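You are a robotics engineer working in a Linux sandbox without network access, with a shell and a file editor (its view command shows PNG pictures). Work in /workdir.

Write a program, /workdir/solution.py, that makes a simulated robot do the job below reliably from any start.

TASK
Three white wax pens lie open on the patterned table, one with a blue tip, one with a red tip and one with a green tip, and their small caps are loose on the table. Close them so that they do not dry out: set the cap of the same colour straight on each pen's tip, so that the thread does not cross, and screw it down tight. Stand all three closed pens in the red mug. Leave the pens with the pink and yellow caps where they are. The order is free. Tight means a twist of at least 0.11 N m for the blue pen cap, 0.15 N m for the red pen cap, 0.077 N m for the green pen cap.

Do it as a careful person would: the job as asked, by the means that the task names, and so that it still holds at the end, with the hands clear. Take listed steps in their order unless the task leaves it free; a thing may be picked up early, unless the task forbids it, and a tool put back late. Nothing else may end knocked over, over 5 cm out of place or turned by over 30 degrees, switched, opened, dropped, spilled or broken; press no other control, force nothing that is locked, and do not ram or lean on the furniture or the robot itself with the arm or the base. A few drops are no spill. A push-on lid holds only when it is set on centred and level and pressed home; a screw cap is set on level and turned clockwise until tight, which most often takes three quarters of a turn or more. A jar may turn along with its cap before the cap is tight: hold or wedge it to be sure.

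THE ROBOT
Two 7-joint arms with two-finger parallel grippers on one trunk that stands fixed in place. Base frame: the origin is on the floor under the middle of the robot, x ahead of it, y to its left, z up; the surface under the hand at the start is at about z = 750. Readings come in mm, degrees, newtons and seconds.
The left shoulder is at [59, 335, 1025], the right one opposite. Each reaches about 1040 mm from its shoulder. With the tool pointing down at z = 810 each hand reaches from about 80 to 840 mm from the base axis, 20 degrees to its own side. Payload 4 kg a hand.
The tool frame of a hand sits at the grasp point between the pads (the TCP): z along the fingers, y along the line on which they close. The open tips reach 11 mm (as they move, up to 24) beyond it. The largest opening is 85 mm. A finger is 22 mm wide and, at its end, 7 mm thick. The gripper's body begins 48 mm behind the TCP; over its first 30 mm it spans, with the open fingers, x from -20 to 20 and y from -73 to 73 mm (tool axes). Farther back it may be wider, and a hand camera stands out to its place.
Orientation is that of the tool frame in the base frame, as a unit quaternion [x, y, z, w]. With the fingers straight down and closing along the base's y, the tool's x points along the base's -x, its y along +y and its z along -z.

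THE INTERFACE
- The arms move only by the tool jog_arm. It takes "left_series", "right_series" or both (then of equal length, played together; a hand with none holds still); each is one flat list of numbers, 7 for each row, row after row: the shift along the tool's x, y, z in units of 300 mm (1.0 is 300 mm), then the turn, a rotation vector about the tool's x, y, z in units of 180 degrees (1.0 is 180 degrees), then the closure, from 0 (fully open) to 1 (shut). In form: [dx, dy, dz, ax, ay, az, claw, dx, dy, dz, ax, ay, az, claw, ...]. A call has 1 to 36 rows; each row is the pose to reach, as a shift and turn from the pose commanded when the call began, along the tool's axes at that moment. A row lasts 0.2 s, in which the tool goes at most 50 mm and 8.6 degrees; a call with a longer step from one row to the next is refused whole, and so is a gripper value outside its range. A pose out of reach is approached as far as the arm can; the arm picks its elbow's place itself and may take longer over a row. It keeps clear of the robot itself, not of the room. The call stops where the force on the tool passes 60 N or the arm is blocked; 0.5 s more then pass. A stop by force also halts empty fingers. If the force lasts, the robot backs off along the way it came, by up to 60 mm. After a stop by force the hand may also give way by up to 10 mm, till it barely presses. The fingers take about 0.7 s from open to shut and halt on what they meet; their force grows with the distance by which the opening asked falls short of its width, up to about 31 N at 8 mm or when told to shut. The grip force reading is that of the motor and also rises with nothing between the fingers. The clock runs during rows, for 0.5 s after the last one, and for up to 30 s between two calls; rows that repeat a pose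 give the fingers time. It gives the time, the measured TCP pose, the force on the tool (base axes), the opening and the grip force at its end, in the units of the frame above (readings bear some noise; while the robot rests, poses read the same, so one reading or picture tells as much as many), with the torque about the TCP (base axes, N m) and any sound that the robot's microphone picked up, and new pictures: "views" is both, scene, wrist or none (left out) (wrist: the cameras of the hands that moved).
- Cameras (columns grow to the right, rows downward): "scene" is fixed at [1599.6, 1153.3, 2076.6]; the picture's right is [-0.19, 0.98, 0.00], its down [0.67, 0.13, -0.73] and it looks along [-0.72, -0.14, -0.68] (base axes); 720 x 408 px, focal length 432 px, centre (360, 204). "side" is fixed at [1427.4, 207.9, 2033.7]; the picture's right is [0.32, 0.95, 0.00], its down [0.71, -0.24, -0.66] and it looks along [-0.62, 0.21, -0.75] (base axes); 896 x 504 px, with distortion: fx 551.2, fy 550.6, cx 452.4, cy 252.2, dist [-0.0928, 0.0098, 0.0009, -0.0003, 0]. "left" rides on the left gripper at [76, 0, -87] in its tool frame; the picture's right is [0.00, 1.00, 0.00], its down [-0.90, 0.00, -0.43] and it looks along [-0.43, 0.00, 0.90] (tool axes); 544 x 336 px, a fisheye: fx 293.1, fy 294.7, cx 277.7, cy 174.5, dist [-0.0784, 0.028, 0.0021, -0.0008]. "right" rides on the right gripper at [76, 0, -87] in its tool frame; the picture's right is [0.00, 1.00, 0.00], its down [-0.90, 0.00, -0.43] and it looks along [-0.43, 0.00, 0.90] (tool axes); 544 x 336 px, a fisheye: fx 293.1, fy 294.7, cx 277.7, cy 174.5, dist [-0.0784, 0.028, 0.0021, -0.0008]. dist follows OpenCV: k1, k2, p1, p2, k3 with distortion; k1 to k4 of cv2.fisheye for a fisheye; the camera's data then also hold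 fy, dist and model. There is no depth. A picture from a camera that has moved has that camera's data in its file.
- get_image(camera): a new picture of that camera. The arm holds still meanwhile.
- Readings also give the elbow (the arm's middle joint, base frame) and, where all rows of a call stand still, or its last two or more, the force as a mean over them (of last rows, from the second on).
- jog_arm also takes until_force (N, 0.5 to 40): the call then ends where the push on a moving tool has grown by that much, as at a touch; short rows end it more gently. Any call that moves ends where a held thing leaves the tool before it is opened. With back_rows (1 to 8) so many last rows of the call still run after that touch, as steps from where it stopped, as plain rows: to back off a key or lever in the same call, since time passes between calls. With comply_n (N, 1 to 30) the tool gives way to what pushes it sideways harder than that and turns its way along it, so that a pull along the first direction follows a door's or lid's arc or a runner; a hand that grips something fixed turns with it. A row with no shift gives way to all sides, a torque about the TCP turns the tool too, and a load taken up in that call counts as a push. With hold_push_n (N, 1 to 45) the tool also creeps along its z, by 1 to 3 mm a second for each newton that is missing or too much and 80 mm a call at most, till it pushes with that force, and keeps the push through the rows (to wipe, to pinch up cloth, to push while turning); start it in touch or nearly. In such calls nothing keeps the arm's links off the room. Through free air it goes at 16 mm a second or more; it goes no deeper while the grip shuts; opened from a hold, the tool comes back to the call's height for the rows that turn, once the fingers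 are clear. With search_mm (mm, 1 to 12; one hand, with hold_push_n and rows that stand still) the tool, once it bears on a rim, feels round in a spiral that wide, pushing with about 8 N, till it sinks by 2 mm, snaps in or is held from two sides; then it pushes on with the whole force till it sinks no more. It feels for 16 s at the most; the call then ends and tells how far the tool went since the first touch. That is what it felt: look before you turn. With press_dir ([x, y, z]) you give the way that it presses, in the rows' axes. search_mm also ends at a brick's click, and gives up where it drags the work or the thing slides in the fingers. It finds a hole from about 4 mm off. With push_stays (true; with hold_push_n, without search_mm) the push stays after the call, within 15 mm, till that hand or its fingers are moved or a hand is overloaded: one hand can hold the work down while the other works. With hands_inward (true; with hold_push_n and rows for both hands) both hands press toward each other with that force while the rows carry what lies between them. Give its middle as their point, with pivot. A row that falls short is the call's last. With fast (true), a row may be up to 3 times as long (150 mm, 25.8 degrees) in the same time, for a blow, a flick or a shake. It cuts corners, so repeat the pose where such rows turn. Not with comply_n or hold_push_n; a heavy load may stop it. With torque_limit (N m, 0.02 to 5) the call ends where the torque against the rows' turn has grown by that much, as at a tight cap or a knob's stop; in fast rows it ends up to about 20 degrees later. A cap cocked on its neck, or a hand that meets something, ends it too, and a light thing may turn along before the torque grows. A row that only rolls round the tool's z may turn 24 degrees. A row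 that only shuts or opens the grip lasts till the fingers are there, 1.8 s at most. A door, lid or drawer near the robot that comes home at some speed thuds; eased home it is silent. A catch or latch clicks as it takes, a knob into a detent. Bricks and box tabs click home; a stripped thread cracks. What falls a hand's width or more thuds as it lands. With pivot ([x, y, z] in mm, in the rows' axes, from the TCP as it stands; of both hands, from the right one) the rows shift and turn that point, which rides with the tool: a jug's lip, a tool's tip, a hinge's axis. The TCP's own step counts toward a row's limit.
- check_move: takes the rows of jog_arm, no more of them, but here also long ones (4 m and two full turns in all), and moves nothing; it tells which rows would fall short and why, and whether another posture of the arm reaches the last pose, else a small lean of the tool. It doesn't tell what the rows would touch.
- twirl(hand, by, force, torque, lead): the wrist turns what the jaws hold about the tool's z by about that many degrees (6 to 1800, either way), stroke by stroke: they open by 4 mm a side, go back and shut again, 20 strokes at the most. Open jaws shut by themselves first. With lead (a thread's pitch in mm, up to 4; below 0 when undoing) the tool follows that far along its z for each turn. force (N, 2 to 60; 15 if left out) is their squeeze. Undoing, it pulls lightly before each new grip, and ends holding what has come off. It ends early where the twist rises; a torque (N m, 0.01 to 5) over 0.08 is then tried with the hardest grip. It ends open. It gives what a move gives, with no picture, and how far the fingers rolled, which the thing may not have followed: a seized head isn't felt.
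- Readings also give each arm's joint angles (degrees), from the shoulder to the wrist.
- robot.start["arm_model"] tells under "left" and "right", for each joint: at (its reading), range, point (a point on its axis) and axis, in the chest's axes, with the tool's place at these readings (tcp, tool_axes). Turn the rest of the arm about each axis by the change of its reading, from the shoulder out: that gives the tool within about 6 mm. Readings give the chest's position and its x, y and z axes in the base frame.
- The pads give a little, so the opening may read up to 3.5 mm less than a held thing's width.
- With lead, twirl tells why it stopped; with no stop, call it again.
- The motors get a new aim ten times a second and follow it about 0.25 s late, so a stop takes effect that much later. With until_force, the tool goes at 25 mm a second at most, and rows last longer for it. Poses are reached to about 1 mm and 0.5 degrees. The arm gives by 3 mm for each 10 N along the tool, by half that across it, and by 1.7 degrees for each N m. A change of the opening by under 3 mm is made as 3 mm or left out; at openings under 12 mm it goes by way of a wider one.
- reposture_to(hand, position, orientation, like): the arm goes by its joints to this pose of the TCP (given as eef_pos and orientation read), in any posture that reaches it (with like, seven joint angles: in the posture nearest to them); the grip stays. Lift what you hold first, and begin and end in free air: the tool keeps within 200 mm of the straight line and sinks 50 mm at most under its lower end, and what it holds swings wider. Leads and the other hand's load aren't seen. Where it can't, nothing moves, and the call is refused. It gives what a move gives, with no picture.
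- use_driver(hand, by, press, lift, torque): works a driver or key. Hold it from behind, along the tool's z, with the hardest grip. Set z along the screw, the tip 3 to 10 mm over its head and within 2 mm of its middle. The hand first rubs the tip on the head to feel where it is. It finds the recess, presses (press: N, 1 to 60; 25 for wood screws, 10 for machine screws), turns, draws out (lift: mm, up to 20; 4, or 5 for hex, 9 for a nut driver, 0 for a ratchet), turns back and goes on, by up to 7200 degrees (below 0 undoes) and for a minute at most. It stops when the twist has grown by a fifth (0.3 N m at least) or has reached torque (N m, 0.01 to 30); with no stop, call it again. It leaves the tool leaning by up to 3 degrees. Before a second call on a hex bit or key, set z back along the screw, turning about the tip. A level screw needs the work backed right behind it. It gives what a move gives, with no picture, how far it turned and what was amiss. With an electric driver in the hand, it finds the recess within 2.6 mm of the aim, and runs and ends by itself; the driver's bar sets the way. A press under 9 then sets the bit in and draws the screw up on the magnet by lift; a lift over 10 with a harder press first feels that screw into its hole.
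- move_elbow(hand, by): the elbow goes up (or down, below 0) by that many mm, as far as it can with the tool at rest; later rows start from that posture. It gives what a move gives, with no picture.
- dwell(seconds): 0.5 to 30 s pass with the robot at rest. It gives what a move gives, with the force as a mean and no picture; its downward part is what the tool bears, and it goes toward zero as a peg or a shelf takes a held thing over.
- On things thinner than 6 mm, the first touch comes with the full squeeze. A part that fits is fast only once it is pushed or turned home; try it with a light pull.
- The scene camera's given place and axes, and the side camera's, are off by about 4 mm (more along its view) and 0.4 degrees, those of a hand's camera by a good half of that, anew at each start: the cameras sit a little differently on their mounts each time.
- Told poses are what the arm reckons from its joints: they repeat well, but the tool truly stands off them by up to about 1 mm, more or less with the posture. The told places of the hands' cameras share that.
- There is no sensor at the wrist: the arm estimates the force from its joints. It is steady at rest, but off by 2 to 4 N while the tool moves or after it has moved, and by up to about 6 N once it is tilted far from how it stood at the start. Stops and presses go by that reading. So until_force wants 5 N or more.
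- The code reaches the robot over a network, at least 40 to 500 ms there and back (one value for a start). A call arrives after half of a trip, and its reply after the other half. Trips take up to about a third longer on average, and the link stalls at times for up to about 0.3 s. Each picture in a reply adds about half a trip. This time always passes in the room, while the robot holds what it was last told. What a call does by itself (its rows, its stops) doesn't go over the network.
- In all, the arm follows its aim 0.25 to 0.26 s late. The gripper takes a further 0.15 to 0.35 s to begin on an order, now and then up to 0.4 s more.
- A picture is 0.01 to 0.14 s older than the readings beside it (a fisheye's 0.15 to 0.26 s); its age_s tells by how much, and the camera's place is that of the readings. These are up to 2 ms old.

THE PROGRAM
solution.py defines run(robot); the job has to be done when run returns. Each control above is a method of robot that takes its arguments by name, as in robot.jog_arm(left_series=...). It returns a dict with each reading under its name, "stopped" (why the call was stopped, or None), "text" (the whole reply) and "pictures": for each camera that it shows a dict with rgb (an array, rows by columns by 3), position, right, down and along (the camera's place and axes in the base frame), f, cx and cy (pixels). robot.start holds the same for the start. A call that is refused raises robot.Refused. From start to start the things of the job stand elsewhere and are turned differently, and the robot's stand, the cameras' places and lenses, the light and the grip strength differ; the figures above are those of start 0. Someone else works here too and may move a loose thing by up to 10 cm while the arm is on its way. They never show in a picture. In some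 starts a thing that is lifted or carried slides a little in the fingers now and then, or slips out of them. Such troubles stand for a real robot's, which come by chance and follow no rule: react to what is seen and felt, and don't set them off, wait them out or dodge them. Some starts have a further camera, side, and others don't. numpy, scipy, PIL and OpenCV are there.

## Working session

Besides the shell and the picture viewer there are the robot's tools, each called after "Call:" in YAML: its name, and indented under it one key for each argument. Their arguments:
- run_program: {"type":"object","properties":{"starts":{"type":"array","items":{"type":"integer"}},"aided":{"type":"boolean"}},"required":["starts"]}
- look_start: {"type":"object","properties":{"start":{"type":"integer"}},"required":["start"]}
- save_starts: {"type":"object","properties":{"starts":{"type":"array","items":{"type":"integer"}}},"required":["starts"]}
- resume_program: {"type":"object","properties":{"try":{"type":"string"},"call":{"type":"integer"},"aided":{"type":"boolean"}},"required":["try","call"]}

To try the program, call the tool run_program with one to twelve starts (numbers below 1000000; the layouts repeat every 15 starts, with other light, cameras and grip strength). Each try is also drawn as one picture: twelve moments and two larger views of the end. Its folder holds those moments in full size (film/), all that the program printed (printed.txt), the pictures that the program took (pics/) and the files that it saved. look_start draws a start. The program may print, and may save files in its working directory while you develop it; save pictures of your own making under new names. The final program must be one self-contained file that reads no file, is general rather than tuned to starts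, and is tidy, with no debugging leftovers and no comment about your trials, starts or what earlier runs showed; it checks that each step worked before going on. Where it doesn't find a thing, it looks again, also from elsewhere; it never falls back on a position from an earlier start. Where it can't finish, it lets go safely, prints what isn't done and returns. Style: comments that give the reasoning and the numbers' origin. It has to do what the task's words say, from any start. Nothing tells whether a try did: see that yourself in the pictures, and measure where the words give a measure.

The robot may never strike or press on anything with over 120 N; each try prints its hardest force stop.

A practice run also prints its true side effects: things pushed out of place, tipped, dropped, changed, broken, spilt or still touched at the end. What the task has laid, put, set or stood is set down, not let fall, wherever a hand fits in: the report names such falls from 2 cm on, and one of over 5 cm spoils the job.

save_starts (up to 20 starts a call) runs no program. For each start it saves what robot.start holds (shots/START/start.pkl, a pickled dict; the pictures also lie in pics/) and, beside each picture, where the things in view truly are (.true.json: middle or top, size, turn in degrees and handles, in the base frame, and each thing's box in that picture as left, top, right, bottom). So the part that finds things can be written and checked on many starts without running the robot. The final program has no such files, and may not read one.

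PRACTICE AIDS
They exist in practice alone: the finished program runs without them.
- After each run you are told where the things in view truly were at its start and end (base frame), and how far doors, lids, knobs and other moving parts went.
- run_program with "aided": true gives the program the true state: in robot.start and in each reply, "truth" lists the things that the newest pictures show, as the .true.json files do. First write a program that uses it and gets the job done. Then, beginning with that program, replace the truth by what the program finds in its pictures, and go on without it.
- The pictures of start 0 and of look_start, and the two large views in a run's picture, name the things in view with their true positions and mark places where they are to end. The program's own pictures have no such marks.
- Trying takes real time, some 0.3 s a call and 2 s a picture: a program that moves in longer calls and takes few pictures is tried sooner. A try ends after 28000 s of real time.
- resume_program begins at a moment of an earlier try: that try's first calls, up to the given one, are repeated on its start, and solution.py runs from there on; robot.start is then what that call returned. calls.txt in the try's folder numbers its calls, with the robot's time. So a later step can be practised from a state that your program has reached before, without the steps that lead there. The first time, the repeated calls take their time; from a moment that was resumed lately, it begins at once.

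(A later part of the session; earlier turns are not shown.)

View /workdir/v/a.png

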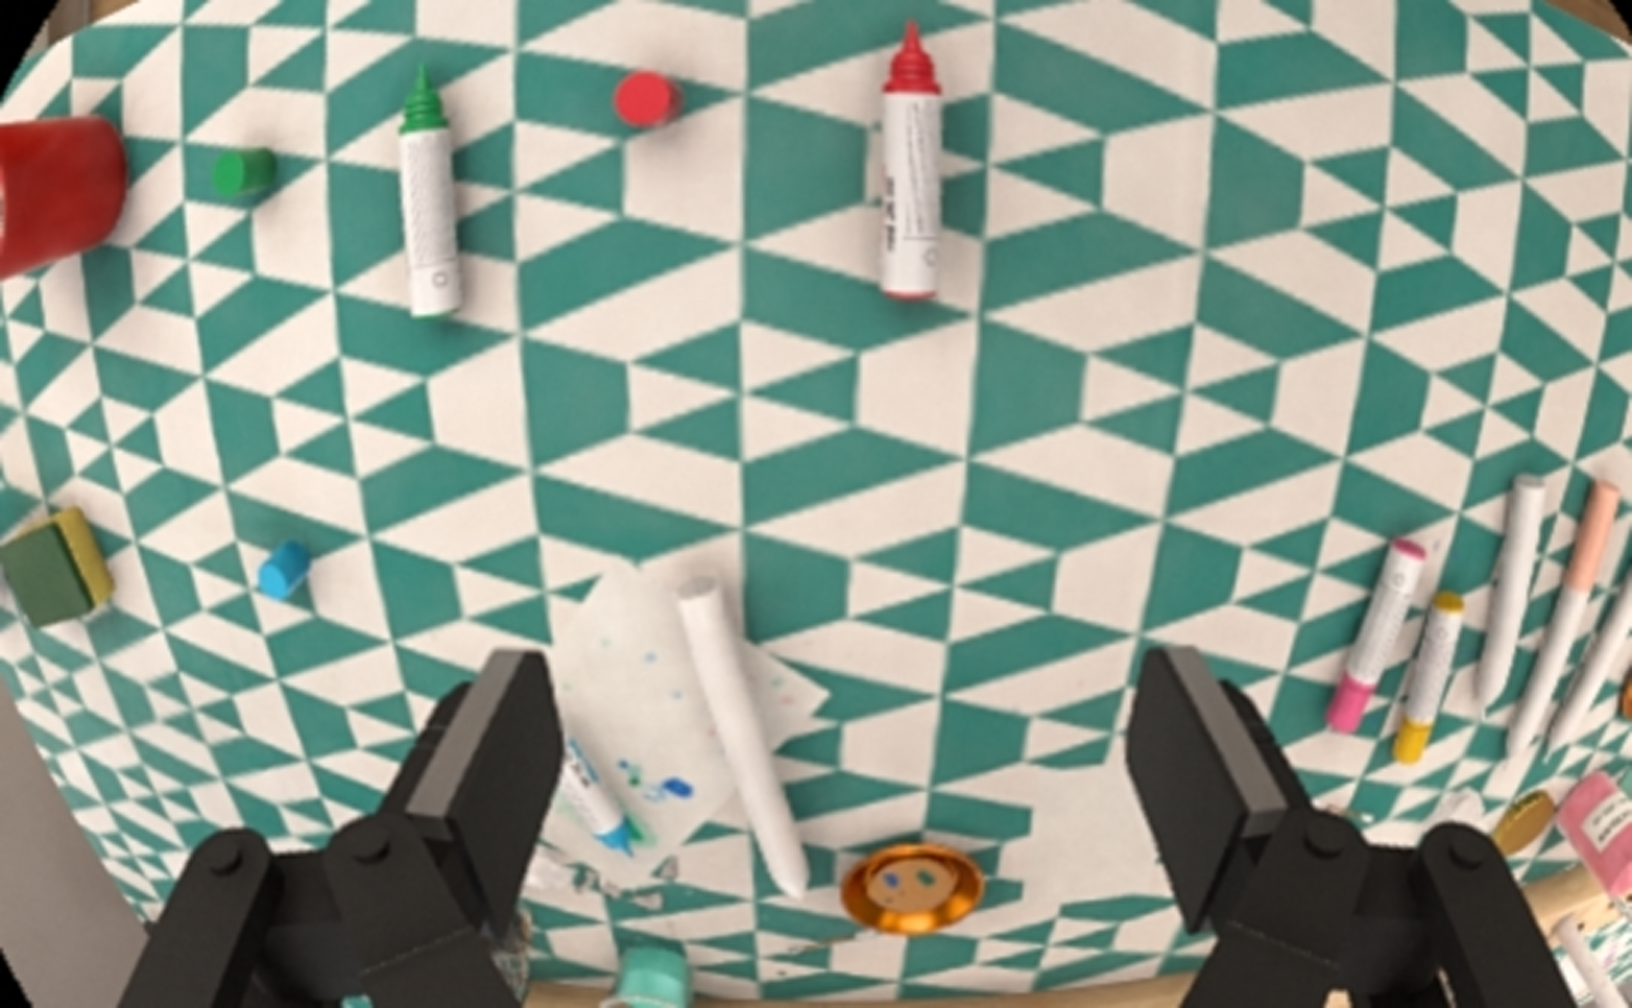

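View /workdir/v/b.png

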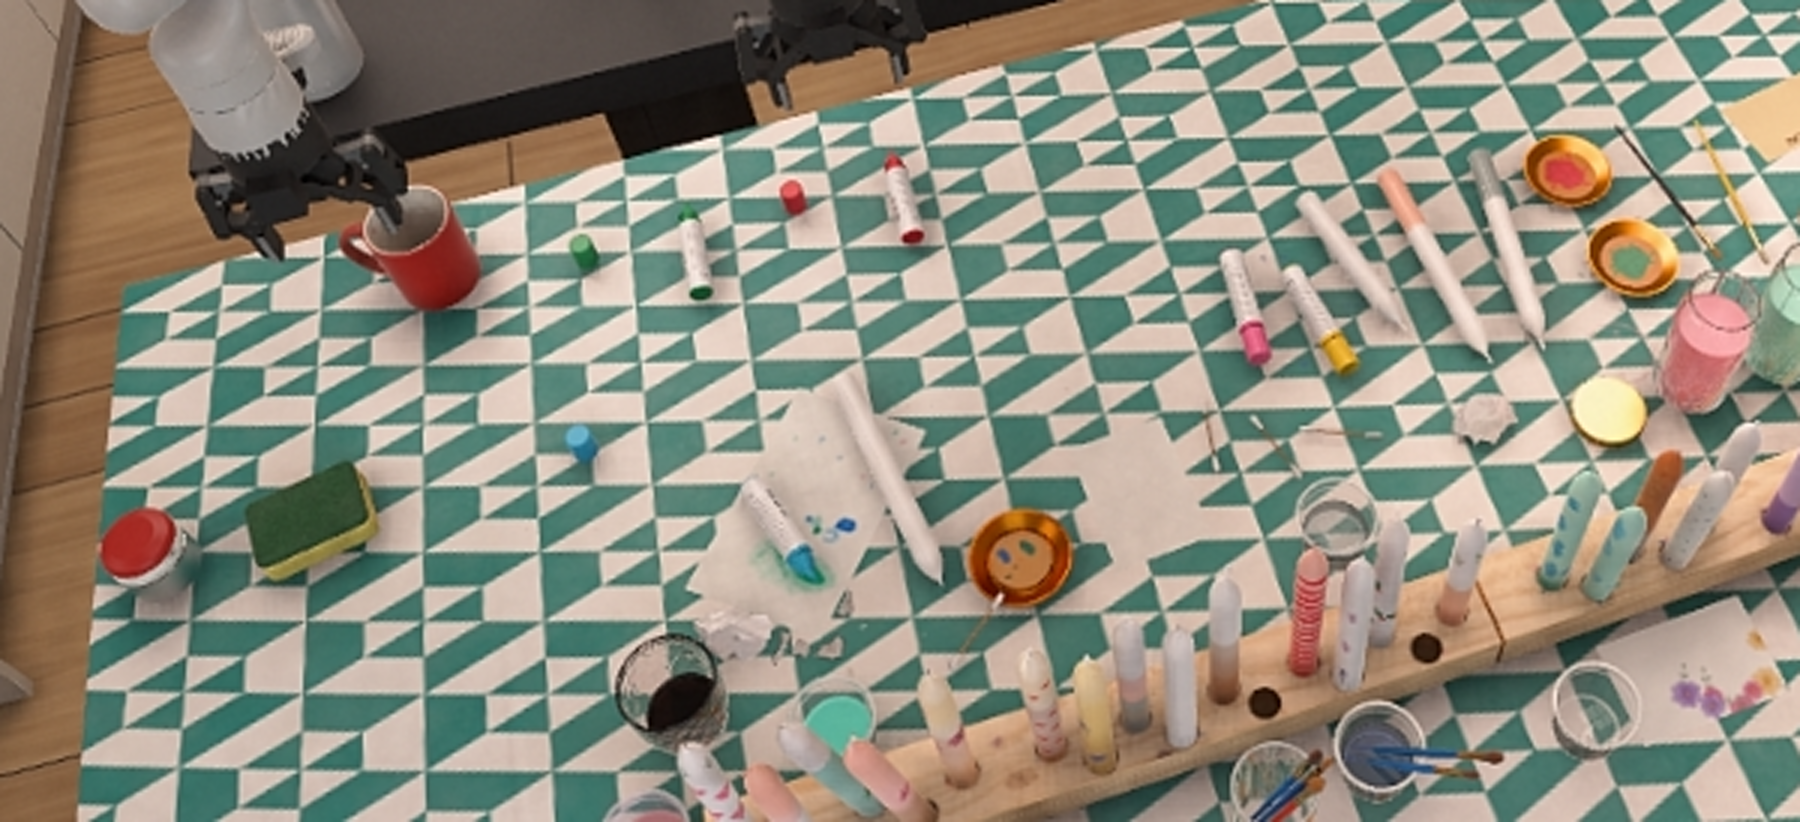

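View /workdir/v/c.png

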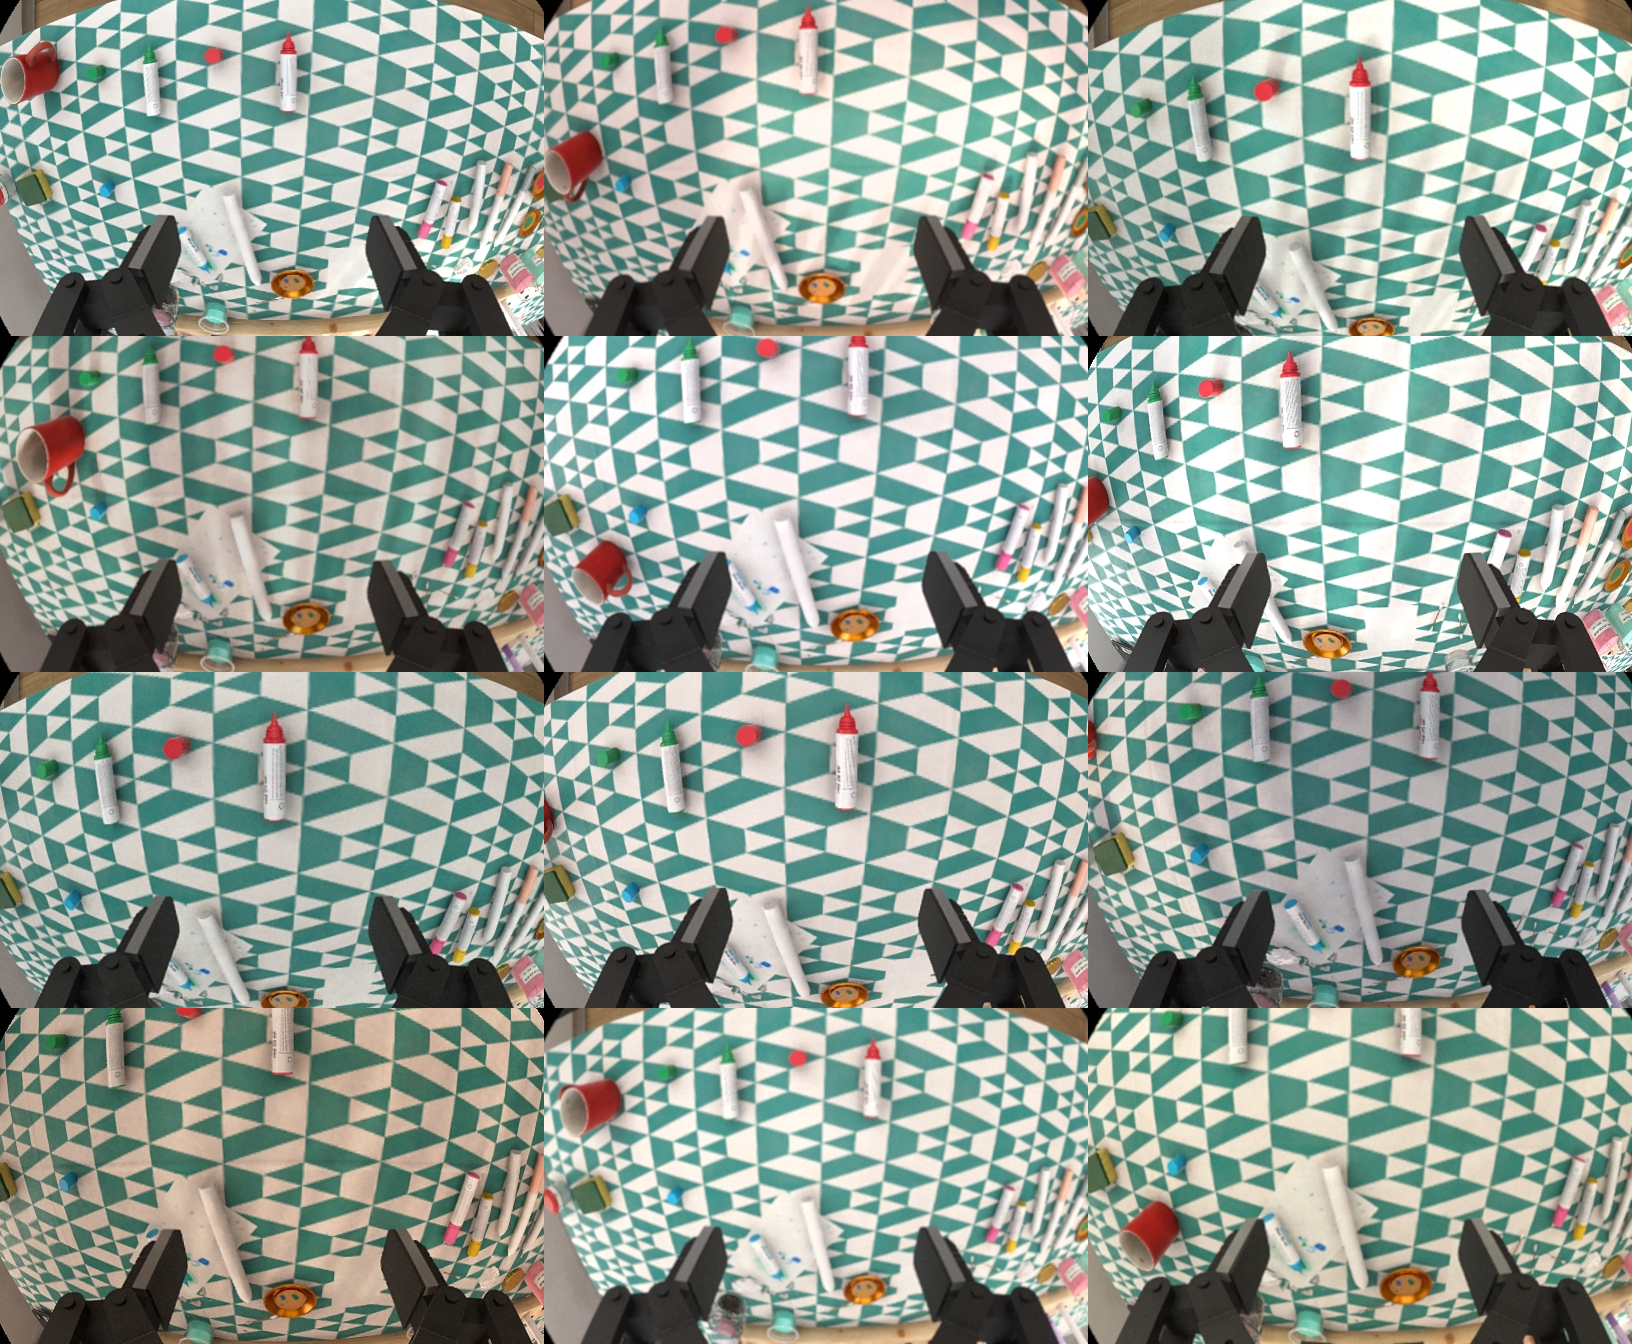

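```bash
mkdir -p /workdir/dev; cd /workdir/dev; cat > base0.py <<'E'
import numpy as np, pickle, time
from scipy.spatial.transform import Rotation as Rot

def frame(x, z):
    z = np.array(z, float); z /= np.linalg.norm(z)
    x = np.array(x, float); x = x - z * (x @ z); x /= np.linalg.norm(x)
    return np.column_stack([x, np.cross(z, x), z])
def down(yaw):
    a = np.radians(yaw)
    return frame([np.cos(a), np.sin(a), 0], [0, 0, -1])
class Bot:
    def __init__(s, robot):
        s.r = robot; s.last = dict(robot.start); s.n = 0
        s.claw = {h: (1.0 if s.last[h + '_gripper_force'] > 10 else 1 - min(85, s.last[h + '_opening']) / 85) for h in ('left', 'right')}
        s.truth = {}
        s.note(robot.start)
    def note(s, rep, tag=None):
        for k, v in rep.items():
            s.last[k] = v
        tr = rep.get('truth')
        if tr:
            if isinstance(tr, dict): tr = tr.get('things', tr)
            for t in tr:
                s.truth[t['name'] + ('' if 'centre' in t else '_top')] = t
        if tag: print('##', tag, '\n' + rep['text'])
        if rep.get('pictures') and tag:
            s.n += 1
            d = dict(s.last); d['pictures'] = rep['pictures']
            pickle.dump(d, open(f'p{s.n:02d}_{tag.replace(" ","_")}.pkl', 'wb'))
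        return rep
    def pose(s, h):
        return np.array(s.last[h + '_eef_pos'], float), Rot.from_quat(s.last[h + '_orientation']).as_matrix()
    def rows(s, h, p, R, opening=None, step=45, astep=8, n=None):
        p0, R0 = s.pose(h)
        if p is None: p = p0
        if R is None: R = R0
        d = R0.T @ (np.array(p, float) - p0); a = np.degrees(Rot.from_matrix(R0.T @ R).as_rotvec())
        if opening is not None: s.claw[h] = 1 - opening / 85
        n = n or max(1, int(np.ceil(max(np.linalg.norm(d) / step, np.linalg.norm(a) / astep))))
        out = []
        for i in range(1, n + 1):
            out += list(d * i / n / 300) + list(a * i / n / 180) + [s.claw[h]]
        return [float(v) for v in out]
    def move(s, h, p=None, R=None, opening=None, step=45, astep=8, tag=None, **kw):
        return s.note(s.r.jog_arm(**{h + '_series': s.rows(h, p, R, opening, step, astep)}, **kw), tag)
    def look(s, cam, tag):
        return s.note(s.r.get_image(camera=cam), tag)
E
cat > e1.py <<'E'
def run(robot):
    b = Bot(robot)
    print(robot.start['truth'])
    pen = np.array(b.truth['red wax pen']['centre']); cap = np.array(b.truth['red pen cap']['centre'])
    g = pen + [20, 0, 0]
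    b.move('left', [g[0], g[1], 880], down(180), opening=55, tag='over pen', views='wrist')
    b.move('left', [g[0], g[1], 810], down(180), tag='near pen', views='wrist')
    b.move('left', [g[0], g[1], 776], down(180), step=15, tag='at pen', views='wrist')
    b.move('left', opening=0, tag='grip pen', views='wrist')
    b.move('left', [g[0], g[1], 900], tag='lift pen', views='wrist')
    b.move('left', [480, 280, 900], down(290), tag='yaw pen')
    H = frame([0, 0, 1], [np.cos(np.radians(290)), np.sin(np.radians(290)), 0])
    print(robot.check_move(left_series=b.rows('left', [520, 300, 890], H))['text'])
    b.move('left', [520, 300, 890], H, tag='upright', views='both')
    print(b.truth['red wax pen'])
    b.move('right', [cap[0], cap[1], 900], down(180), opening=50, tag='over cap', views='wrist')
    b.move('right', [cap[0], cap[1], 820], down(180), tag='near cap', views='wrist')
    b.move('right', [cap[0], cap[1], 783], down(180), step=15, tag='at cap', views='wrist')
    b.move('right', opening=0, tag='grip cap', views='wrist')
    b.move('right', [cap[0], cap[1], 850], tag='lift cap', views='wrist')
    b.move('right', [480, 0, 1030], tag='lift cap2', views='wrist')
    b.move('left', np.array([480, 0, 890]) - 15 * H[:, 2], H, tag='under', views='both')
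    b.move('right', [480, 0, 1005], tag='above', views='wrist')
    b.look('left', 'above left')
    b.look('side', 'side')
    print(b.truth['red wax pen'], b.truth['red pen cap'])
E
cat base0.py e1.py > ../solution.py
```

```text
(no output)
```

Call:
run_program:
  starts: [0]
  aided: true

```text
start 0: the program ran to its end; ended at 28 s after 18 calls; force stops 0; side effects: pen red is still touched; pen red/cap is still touched; picture: runs/002_start0/film.png
truly, at the start (base frame, mm): blue wax pen middle [749.0, 63.0, 761.0], turned 110.0 degrees; mug top [388.0, -206.0, 757.0], turned -106.0 degrees; drying block middle [31.0, 2060.0, 823.0], turned 151.0 degrees; red wax pen middle [435.0, 230.0, 761.0], turned -90.0 degrees; green wax pen middle [435.0, 30.0, 761.0], turned -90.0 degrees; mug middle [383.0, -223.0, 797.0], turned -106.0 degrees; sponge middle [620.0, -320.0, 766.0]; green pen cap middle [410.0, -70.0, 764.0], turned -90.0 degrees; red pen cap middle [410.0, 130.0, 764.0], turned -90.0 degrees; blue pen cap middle [615.0, -90.0, 764.0], turned -90.0 degrees; dial middle [620.0, -450.0, 798.0], turned to 0.0 degrees (shut 0.0, open 355.0); plain candle middle [729.0, 158.0, 761.0], turned 101.0 degrees; kitchen timer middle [620.0, -450.0, 767.0], turned -90.0 degrees; stained paper towel middle [728.0, 87.0, 750.0], its own corners [[846.0, 75.0, 750.0], [688.0, 198.0, 750.0], [611.0, 99.0, 750.0], [769.0, -24.0, 750.0]], 100% lying open; pink wax pen middle [660.0, 500.0, 761.0], turned 84.0 degrees; gold palette middle [831.0, 245.0, 756.0], turned -90.0 degrees
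truly, at the end (base frame, mm): blue wax pen middle [749.0, 63.0, 761.0], turned 110.0 degrees; mug top [388.0, -206.0, 757.0], turned -106.0 degrees; drying block middle [31.0, 2060.0, 823.0], turned 151.0 degrees; red wax pen middle [481.0, 8.0, 909.0], turned 34.0 degrees; green wax pen middle [435.0, 30.0, 761.0], turned -90.0 degrees; red pen cap middle [480.0, 0.0, 986.0], turned -90.0 degrees; green pen cap middle [410.0, -70.0, 764.0], turned -90.0 degrees; blue pen cap middle [615.0, -90.0, 764.0], turned -90.0 degrees; mug middle [383.0, -223.0, 797.0], turned -106.0 degrees; stained paper towel middle [728.0, 87.0, 750.0], its own corners [[846.0, 75.0, 750.0], [688.0, 198.0, 750.0], [611.0, 99.0, 750.0], [769.0, -24.0, 750.0]], 100% lying open; plain candle middle [729.0, 158.0, 761.0], turned 101.0 degrees; crumpled tissue middle [823.0, 10.0, 757.0]; napkin scrap middle [825.0, 102.0, 750.0], its own corners [[811.0, 105.0, 750.0], [832.0, 89.0, 750.0], [839.0, 98.0, 750.0], [818.0, 115.0, 750.0]], 100% lying open; sponge middle [620.0, -320.0, 766.0]; napkin scrap middle [842.0, 41.0, 750.0], its own corners [[828.0, 46.0, 750.0], [848.0, 28.0, 750.0], [856.0, 37.0, 750.0], [836.0, 55.0, 750.0]], 100% lying open; napkin scrap middle [850.0, 58.0, 750.0], its own corners [[839.0, 58.0, 750.0], [850.0, 48.0, 750.0], [860.0, 58.0, 750.0], [849.0, 69.0, 750.0]], 100% lying open
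truly, parts that move: dial turns from 0 (shut) to 355 (open) degrees: 0 at the start, 0 to 0 on the way, 0 at the end
 -0.14]
right_opening: 22.3
right_gripper_force: 30.8
right_joint angles: [13.8, 40.4, -51.7, 64.4, 30.3, 88.1, 121.2]
right_elbow: [322.8, -274.2, 1348.1]
right joints allow a turn about the tool's z of: [330.0, -70.0]
chest position: [0.0, -0.0, 1024.7]
chest axes: [[1.0, 0.0, 0.0], [0.0, 1.0, 0.0], [0.0, 0.0, 1.0]]
## under 
t: 27.2
left_eef_pos: [476.4, 22.9, 889.7]
left_orientation: [0.579, -0.412, 0.577, 0.404]
left_wrist_force: [-1.7, -2.5, 3.8]
left_moment: [0.65, 0.05, 0.27]
left_opening: 21.6
left_gripper_force: 31.4
left_joint angles: [-48.0, 119.3, -82.8, 125.9, -33.1, -13.6, 152.2]
left_elbow: [299.2, 612.9, 825.0]
right_eef_pos: [479.1, -0.3, 1030.1]
right_orientation: [0.0, 1.0, 0.0, -0.001]
right_wrist_force: [-0.5, -0.5, -0.5]
right_moment: [0.03, -0.06, -0.13]
right_opening: 22.3
right_gripper_force: 30.9
right_joint angles: [13.9, 40.5, -51.6, 64.6, 30.5, 87.9, 121.0]
right_elbow: [323.0, -272.9, 1347.8]
left joints allow a turn about the tool's z of: [150.0, -350.0]
the left upper arm leant on something, up to 45 N
chest position: [0.0, -0.0, 1024.7]
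chest axes: [[1.0, 0.0, 0.0], [0.0, 1.0, 0.0], [0.0, 0.0, 1.0]]
hardest press of base, trunk or arm so far: 41 N
stops so far: 1
stopped in row 7 (left hand): the arm was blocked (upper arm on something outside); the commanded pose is now the measured one
## above 
t: 28.1
left_eef_pos: [476.4, 23.0, 889.8]
left_orientation: [0.579, -0.412, 0.577, 0.403]
left_wrist_force: [-1.2, -0.5, 2.5]
left_moment: [0.43, 0.03, 0.13]
left_opening: 21.6
left_gripper_force: 30.7
left_joint angles: [-48.1, 119.2, -82.8, 125.9, -33.2, -13.6, 152.2]
left_elbow: [299.2, 612.9, 825.0]
right_eef_pos: [480.1, 0.1, 1004.0]
right_orientation: [0.0, 1.0, 0.0, -0.001]
right_wrist_force: [-0.8, -1.0, 0.1]
right_moment: [0.16, -0.08, -0.34]
right_opening: 22.3
right_gripper_force: 30.5
right_joint angles: [13.5, 41.4, -51.1, 68.1, 31.1, 84.0, 120.0]
right_elbow: [329.1, -273.9, 1343.0]
right joints allow a turn about the tool's z of: [330.0, -70.0]
chest position: [0.0, -0.0, 1024.7]
chest axes: [[1.0, 0.0, 0.0], [0.0, 1.0, 0.0], [0.0, 0.0, 1.0]]
hardest press of base, trunk or arm so far: 41 N
stops so far: 1
## above left 
taken
## side 
taken
{'name': 'red wax pen', 'centre': [481.0, 8.0, 909.0], 'size': [22.0, 22.0, 111.0], 'yaw': 34.0, 'tilt': 1, 'foot_top_z': [853.0, 964.0]} {'name': 'red pen cap', 'centre': [480.0, 0.0, 986.0], 'size': [22.0, 22.0, 28.0], 'yaw': -90.0, 'tilt': 0, 'foot_top_z': [972.0, 1000.0]}
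```

```bash
cd /workdir; ls runs/002_start0 runs/002_start0/*/; cat runs/002_start0/calls.txt | cut -c1-200; grep -v chest runs/002_start0/printed.txt | cut -c1-300 | head -230
```

```text
runs/002_start0:
calls.txt
film
film.png
p01_over_pen.pkl
p02_near_pen.pkl
p03_at_pen.pkl
p04_grip_pen.pkl
p05_lift_pen.pkl
p06_upright.pkl
p07_over_cap.pkl
p08_near_cap.pkl
p09_at_cap.pkl
p10_grip_cap.pkl
p11_lift_cap.pkl
p12_lift_cap2.pkl
p13_under.pkl
p14_above.pkl
p15_above_left.pkl
p16_side.pkl
pics
printed.txt
solution.py

runs/002_start0/film/:
00_0s.png
01_0s.png
02_5s.png
03_5s.png
04_13s.png
05_13s.png
06_19s.png
07_19s.png
08_27s.png
09_27s.png
10_28s.png
11_28s.png

runs/002_start0/pics/:
000_left.json
000_left.png
000_right.json
000_right.png
000_scene.json
000_scene.png
000_side.json
000_side.png
001_left.json
001_left.png
002_left.json
002_left.png
003_left.json
003_left.png
004_left.json
004_left.png
006_left.json
006_left.png
009_left.json
009_left.png
009_scene.json
009_scene.png
010_right.json
010_right.png
011_right.json
011_right.png
012_right.json
012_right.png
014_right.json
014_right.png
015_right.json
015_right.png
016_right.json
016_right.png
017_left.json
017_left.png
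017_scene.json
017_scene.png
018_right.json
018_right.png
019_left.json
019_left.png
020_side.json
020_side.png
1 1.4 s jog_arm
2 2.4 s jog_arm
3 3.6 s jog_arm
4 5.5 s jog_arm
5 6.7 s jog_arm
6 10.1 s jog_arm
7 10.2 s check_move
8 13.2 s jog_arm
9 16.4 s jog_arm
10 17.5 s jog_arm
11 19.5 s jog_arm
12 20.9 s jog_arm
13 22.1 s jog_arm
14 24.0 s jog_arm
15 27.2 s jog_arm
16 28.1 s jog_arm
17 28.2 s get_image
18 28.3 s get_image
[{'name': 'blue wax pen', 'centre': [749.0, 63.0, 761.0], 'size': [22.0, 22.0, 111.0], 'yaw': 110.0, 'tilt': 90, 'foot_top_z': [748.0, 775.0]}, {'name': 'mug', 'top': [388.0, -206.0, 757.0], 'size': [51.0, 51.0], 'yaw': -106.0}, {'name': 'drying block', 'centre': [31.0, 2060.0, 823.0], 'size': [80.0
## over pen 
t: 1.4
left_eef_pos: [454.6, 230.0, 880.1]
left_orientation: [0.0, 1.0, 0.0, -0.001]
left_wrist_force: [-0.7, 0.1, -1.1]
left_moment: [-0.04, -0.1, -0.17]
left_opening: 55.2
left_gripper_force: 0.0
left_joint angles: [-10.6, 29.9, -34.9, 107.3, 21.9, 49.6, 144.9]
left_elbow: [262.1, 373.8, 1391.0]
right_eef_pos: [497.7, -218.2, 978.6]
right_orientation: [0.0, 1.0, 0.0, 0.0]
right_wrist_force: [0.0, 0.5, -0.2]
right_moment: [-0.06, 0.02, -0.06]
right_opening: 85.2
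right_gripper_force: 0.0
right_joint angles: [-21.1, 34.3, -57.9, 89.2, 29.8, 73.3, 138.9]
right_elbow: [273.9, -421.0, 1376.1]
left joints allow a turn about the tool's z of: [70.0, -360.0]
## near pen 
t: 2.4
left_eef_pos: [454.9, 229.7, 809.7]
left_orientation: [0.001, 1.0, 0.0, -0.001]
left_wrist_force: [-0.7, 0.9, 1.0]
left_moment: [-0.2, -0.19, -0.05]
left_opening: 55.2
left_gripper_force: 0.1
left_joint angles: [-6.7, 37.1, -29.9, 111.5, 28.5, 38.9, 139.2]
left_elbow: [309.1, 365.0, 1362.2]
right_eef_pos: [497.7, -218.3, 978.7]
right_orientation: [0.0, 1.0, 0.0, 0.0]
right_wrist_force: [-0.2, -0.2, 0.0]
right_moment: [0.04, -0.03, -0.14]
right_opening: 85.2
right_gripper_force: 0.0
right_joint angles: [-21.1, 34.2, -57.9, 89.2, 29.8, 73.2, 138.9]
right_elbow: [273.9, -421.0, 1376.1]
left joints allow a turn about the tool's z of: [70.0, -360.0]
## at pen 
t: 3.6
left_eef_pos: [454.8, 230.5, 775.8]
left_orientation: [0.0, 1.0, 0.0, -0.001]
left_wrist_force: [-0.8, 0.7, 0.7]
left_moment: [-0.07, -0.24, -0.03]
left_opening: 55.2
left_gripper_force: 0.0
left_joint angles: [-4.5, 40.8, -26.7, 112.9, 31.9, 33.7, 136.4]
left_elbow: [331.9, 357.1, 1345.1]
right_eef_pos: [497.7, -218.3, 978.7]
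right_orientation: [0.0, 1.0, 0.0, 0.0]
right_wrist_force: [0.0, -0.4, 0.0]
right_moment: [0.09, -0.06, -0.16]
right_opening: 85.2
right_gripper_force: 0.1
right_joint angles: [-21.1, 34.2, -57.9, 89.2, 29.8, 73.3, 138.9]
right_elbow: [273.9, -421.0, 1376.1]
left joints allow a turn about the tool's z of: [70.0, -360.0]
## grip pen 
t: 5.5
left_eef_pos: [454.7, 230.5, 776.1]
left_orientation: [0.001, 1.0, 0.0, -0.001]
left_wrist_force: [-0.6, 0.8, 1.1]
left_mean force: [-0.62, 0.78, 0.9]
left_moment: [-0.05, -0.19, -0.03]
left_opening: 21.6
left_gripper_force: 30.5
left_joint angles: [-4.5, 40.8, -26.7, 112.9, 31.8, 33.7, 136.4]
left_elbow: [331.0, 357.0, 1345.0]
right_eef_pos: [497.7, -218.3, 978.6]
right_orientation: [0.0, 1.0, 0.0, 0.0]
right_wrist_force: [0.0, -0.3, -0.2]
right_mean force: [-0.13, -0.37, -0.01]
right_moment: [0.08, -0.07, -0.15]
right_opening: 85.2
right_gripper_force: 0.0
right_joint angles: [-21.1, 34.2, -57.9, 89.2, 29.8, 73.3, 138.9]
right_elbow: [273.9, -421.0, 1376.1]
left joints allow a turn about the tool's z of: [70.0, -360.0]
## lift pen 
t: 6.7
left_eef_pos: [455.0, 230.1, 899.8]
left_orientation: [0.0, 1.0, -0.001, -0.001]
left_wrist_force: [-0.5, 0.1, -0.8]
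left_moment: [0.04, -0.21, -0.2]
left_opening: 21.6
left_gripper_force: 31.0
left_joint angles: [-11.5, 28.1, -35.9, 105.7, 20.2, 52.8, 146.4]
left_elbow: [249.9, 375.1, 1398.1]
right_eef_pos: [497.7, -218.2, 978.6]
right_orientation: [0.0, 1.0, 0.0, 0.0]
right_wrist_force: [0.1, -0.3, -0.1]
right_moment: [0.1, -0.16, -0.1]
right_opening: 85.2
right_gripper_force: 0.0
right_joint angles: [-21.1, 34.3, -57.9, 89.2, 29.8, 73.3, 138.9]
right_elbow: [273.9, -421.0, 1376.1]
left joints allow a turn about the tool's z of: [70.0, -360.0]
## yaw pen 
t: 10.1
left_eef_pos: [480.5, 279.3, 900.5]
left_orientation: [0.82, -0.573, 0.001, -0.003]
left_wrist_force: [0.0, 0.6, -0.6]
left_moment: [-0.03, -0.1, -0.22]
left_opening: 21.6
left_gripper_force: 30.5
left_joint angles: [1.3, 25.3, -7.7, 103.6, 4.6, 51.1, 58.7]
left_elbow: [239.0, 331.0, 1406.1]
right_eef_pos: [497.7, -218.3, 978.6]
right_orientation: [0.0, 1.0, 0.0, 0.0]
right_wrist_force: [0.1, -0.8, 0.0]
right_moment: [0.2, -0.13, -0.13]
right_opening: 85.2
right_gripper_force: 0.0
right_joint angles: [-21.1, 34.2, -57.9, 89.2, 29.8, 73.3, 138.9]
right_elbow: [273.9, -421.0, 1376.1]
left joints allow a turn about the tool's z of: [170.0, -300.0]
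every row is in reach
## upright 
t: 13.2
left_eef_pos: [519.3, 301.4, 890.1]
left_orientation: [0.579, -0.405, 0.58, 0.406]
left_wrist_force: [-2.2, -2.0, 2.5]
left_moment: [0.36, 0.08, 0.42]
left_opening: 21.6
left_gripper_force: 31.2
left_joint angles: [-68.4, 82.0, -50.2, 102.7, -39.1, 53.6, 143.9]
left_elbow: [206.2, 719.9, 1087.9]
right_eef_pos: [497.6, -218.3, 978.7]
right_orientation: [0.0, 1.0, 0.0, 0.001]
right_wrist_force: [0.4, -1.0, -0.4]
right_moment: [0.24, -0.07, -0.12]
right_opening: 85.2
right_gripper_force: 0.1
right_joint angles: [-21.1, 34.2, -57.9, 89.2, 29.8, 73.2, 138.9]
right_elbow: [273.9, -421.0, 1376.1]
left joints allow a turn about the tool's z of: [100.0, -340.0]
{'name': 'red wax pen', 'centre': [525.0, 287.0, 909.0], 'size': [22.0, 22.0, 111.0], 'yaw': 34.0, 'tilt': 0, 'foot_top_z': [854.0, 965.0]}
## over cap 
t: 16.4
left_eef_pos: [519.4, 300.5, 889.6]
left_orientation: [0.579, -0.406, 0.579, 0.406]
left_wrist_force: [-1.3, -1.6, 4.0]
left_moment: [0.59, 0.24, 0.27]
left_opening: 21.6
left_gripper_force: 31.0
left_joint angles: [-68.3, 82.0, -50.2, 102.8, -39.1, 53.4, 143.9]
left_elbow: [207.0, 718.8, 1089.0]
right_eef_pos: [410.2, 129.7, 900.4]
right_orientation: [0.0, 1.0, 0.0, 0.001]
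right_wrist_force: [0.3, -1.4, -0.2]
right_moment: [0.09, 0.19, 0.0]
right_opening: 50.4
right_gripper_force: 0.1
right_joint angles: [31.5, 51.3, -46.3, 68.4, 35.9, 74.2, 104.1]
right_elbow: [340.9, -166.0, 1291.8]
right joints allow a turn about the tool's z of: [330.0, -80.0]
## near cap 
t: 17.5
left_eef_pos: [519.5, 300.5, 889.6]
left_orientation: [0.579, -0.406, 0.579, 0.406]
left_wrist_force: [-2.1, -2.8, 4.7]
left_moment: [0.68, 0.14, 0.39]
left_opening: 21.6
left_gripper_force: 30.7
left_joint angles: [-68.3, 81.9, -50.2, 102.8, -39.1, 53.4, 143.9]
left_elbow: [207.0, 718.8, 1089.0]
right_eef_pos: [410.0, 130.7, 821.0]
right_orientation: [-0.001, 1.0, 0.0, -0.001]
right_wrist_force: [-0.9, -1.4, 1.8]
right_moment: [0.0, -0.17, -0.1]
right_opening: 50.4
right_gripper_force: 0.1
right_joint angles: [32.0, 56.6, -43.4, 73.5, 39.2, 64.8, 101.4]
right_elbow: [359.0, -151.1, 1259.9]
right joints allow a turn about the tool's z of: [340.0, -80.0]
## at cap 
t: 19.5
left_eef_pos: [519.5, 300.5, 889.6]
left_orientation: [0.579, -0.406, 0.579, 0.406]
left_wrist_force: [-2.5, -2.1, 4.4]
left_moment: [0.65, 0.1, 0.38]
left_opening: 21.6
left_gripper_force: 30.7
left_joint angles: [-68.3, 81.9, -50.2, 102.8, -39.1, 53.4, 143.9]
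left_elbow: [207.0, 718.8, 1089.0]
right_eef_pos: [410.0, 129.7, 782.6]
right_orientation: [0.0, 1.0, 0.0, -0.003]
right_wrist_force: [-0.3, -1.1, 0.7]
right_moment: [-0.06, -0.05, -0.11]
right_opening: 50.4
right_gripper_force: 0.1
right_joint angles: [32.3, 59.5, -41.8, 75.0, 40.8, 60.7, 100.3]
right_elbow: [368.0, -143.0, 1242.1]
right joints allow a turn about the tool's z of: [340.0, -90.0]
## grip cap 
t: 20.9
left_eef_pos: [519.5, 300.5, 889.7]
left_orientation: [0.579, -0.406, 0.579, 0.406]
left_wrist_force: [-2.8, -2.2, 4.4]
left_mean force: [-2.74, -2.11, 4.63]
left_moment: [0.66, 0.1, 0.43]
left_opening: 21.6
left_gripper_force: 30.7
left_joint angles: [-68.3, 81.9, -50.2, 102.8, -39.1, 53.4, 143.9]
left_elbow: [207.0, 718.8, 1089.0]
right_eef_pos: [409.9, 129.6, 782.4]
right_orientation: [0.0, 1.0, 0.0, -0.003]
right_wrist_force: [-0.2, -1.2, 0.5]
right_mean force: [-0.28, -1.24, 0.58]
right_moment: [-0.05, -0.04, -0.11]
right_opening: 22.3
right_gripper_force: 30.7
right_joint angles: [32.3, 59.5, -41.8, 75.0, 40.8, 60.7, 100.3]
right_elbow: [368.0, -143.0, 1242.1]
right joints allow a turn about the tool's z of: [340.0, -90.0]
## lift cap 
t: 22.1
left_eef_pos: [519.5, 300.5, 889.6]
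left_orientation: [0.579, -0.406, 0.579, 0.406]
left_wrist_force: [-2.1, -2.1, 3.4]
left_moment: [0.53, 0.0, 0.29]
left_opening: 21.6
left_gripper_force: 31.1
left_joint angles: [-68.3, 81.9, -50.2, 102.8, -39.1, 53.4, 143.9]
left_elbow: [207.0, 718.8, 1089.0]
right_eef_pos: [409.3, 130.7, 850.2]
right_orientation: [0.0, 1.0, 0.001, -0.003]
right_wrist_force: [0.5, -1.7, -0.6]
right_moment: [0.12, 0.11, -0.16]
```

View /workdir/runs/002_start0/film.png

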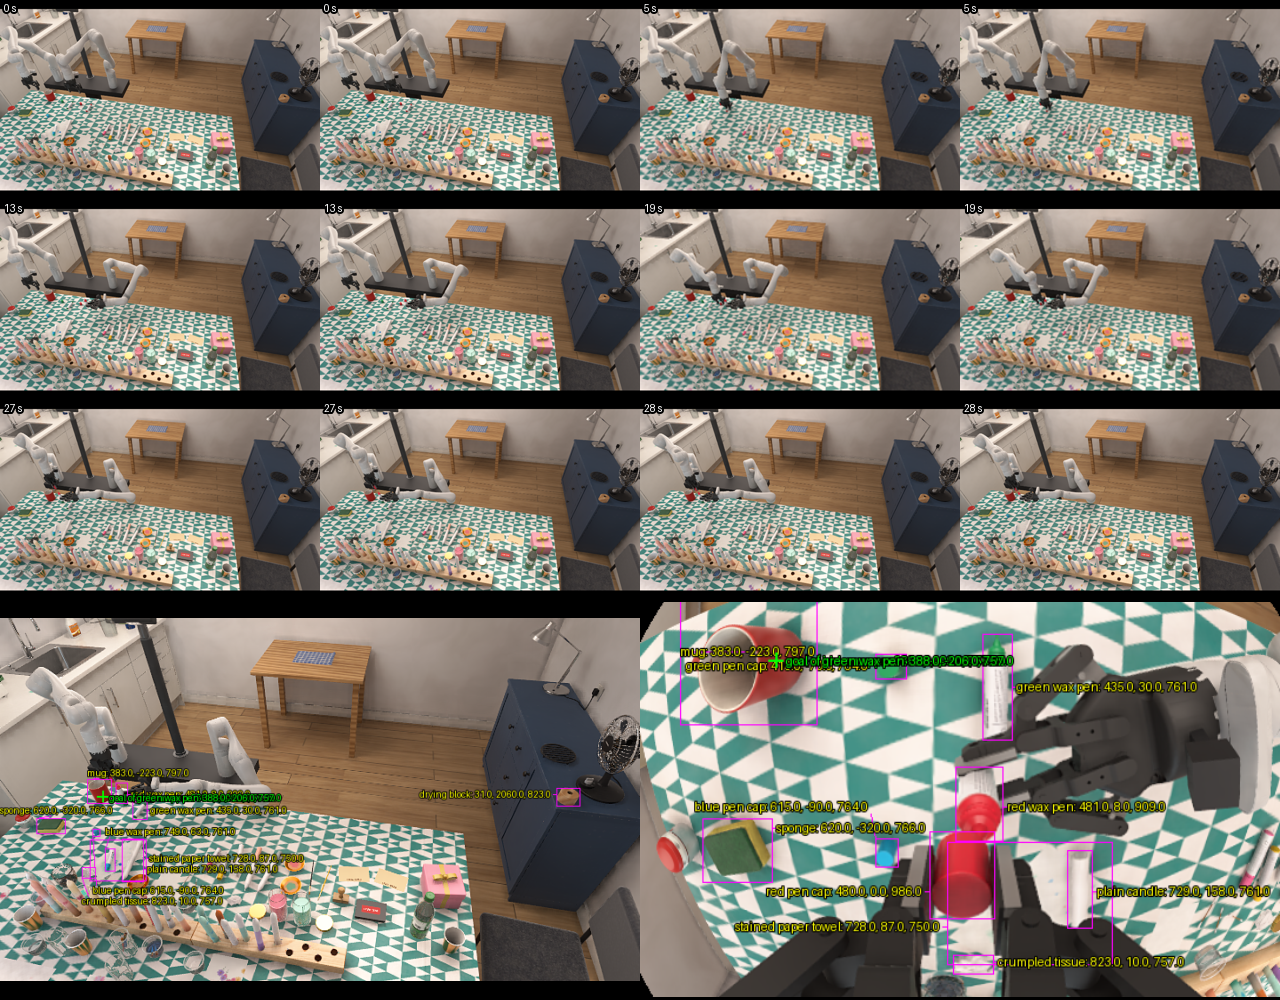

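```bash
cd /workdir; cat > dev/m.py <<'E'
#!/usr/bin/env python3
# montage: m.py out cols scale files...
import sys,cv2,numpy as np,os
out,cols,sc=sys.argv[1],int(sys.argv[2]),float(sys.argv[3]); fs=sys.argv[4:]
ims=[]
for f in fs:
    im=cv2.imread(f); im=cv2.resize(im,(int(544*sc),int(336*sc)),interpolation=cv2.INTER_CUBIC if sc>1 else cv2.INTER_AREA)
    cv2.putText(im,os.path.basename(f)[:-4],(30,16),0,0.5,(0,0,0),3);cv2.putText(im,os.path.basename(f)[:-4],(30,16),0,0.5,(0,255,255),1); ims.append(im)
while len(ims)%cols: ims.append(np.zeros_like(ims[0]))
cv2.imwrite(out,np.vstack([np.hstack(ims[i:i+cols]) for i in range(0,len(ims),cols)]))
E
chmod +x dev/m.py; cd runs/002_start0/pics; /workdir/dev/m.py /workdir/v/a.png 2 1.7 001_left.png 002_left.png 004_left.png 009_left.png 017_left.png 019_left.png;  /workdir/dev/m.py /workdir/v/b.png 2 1.7 010_right.png 011_right.png 012_right.png 014_right.png 016_right.png 018_right.png
```

```text
(no output)
```

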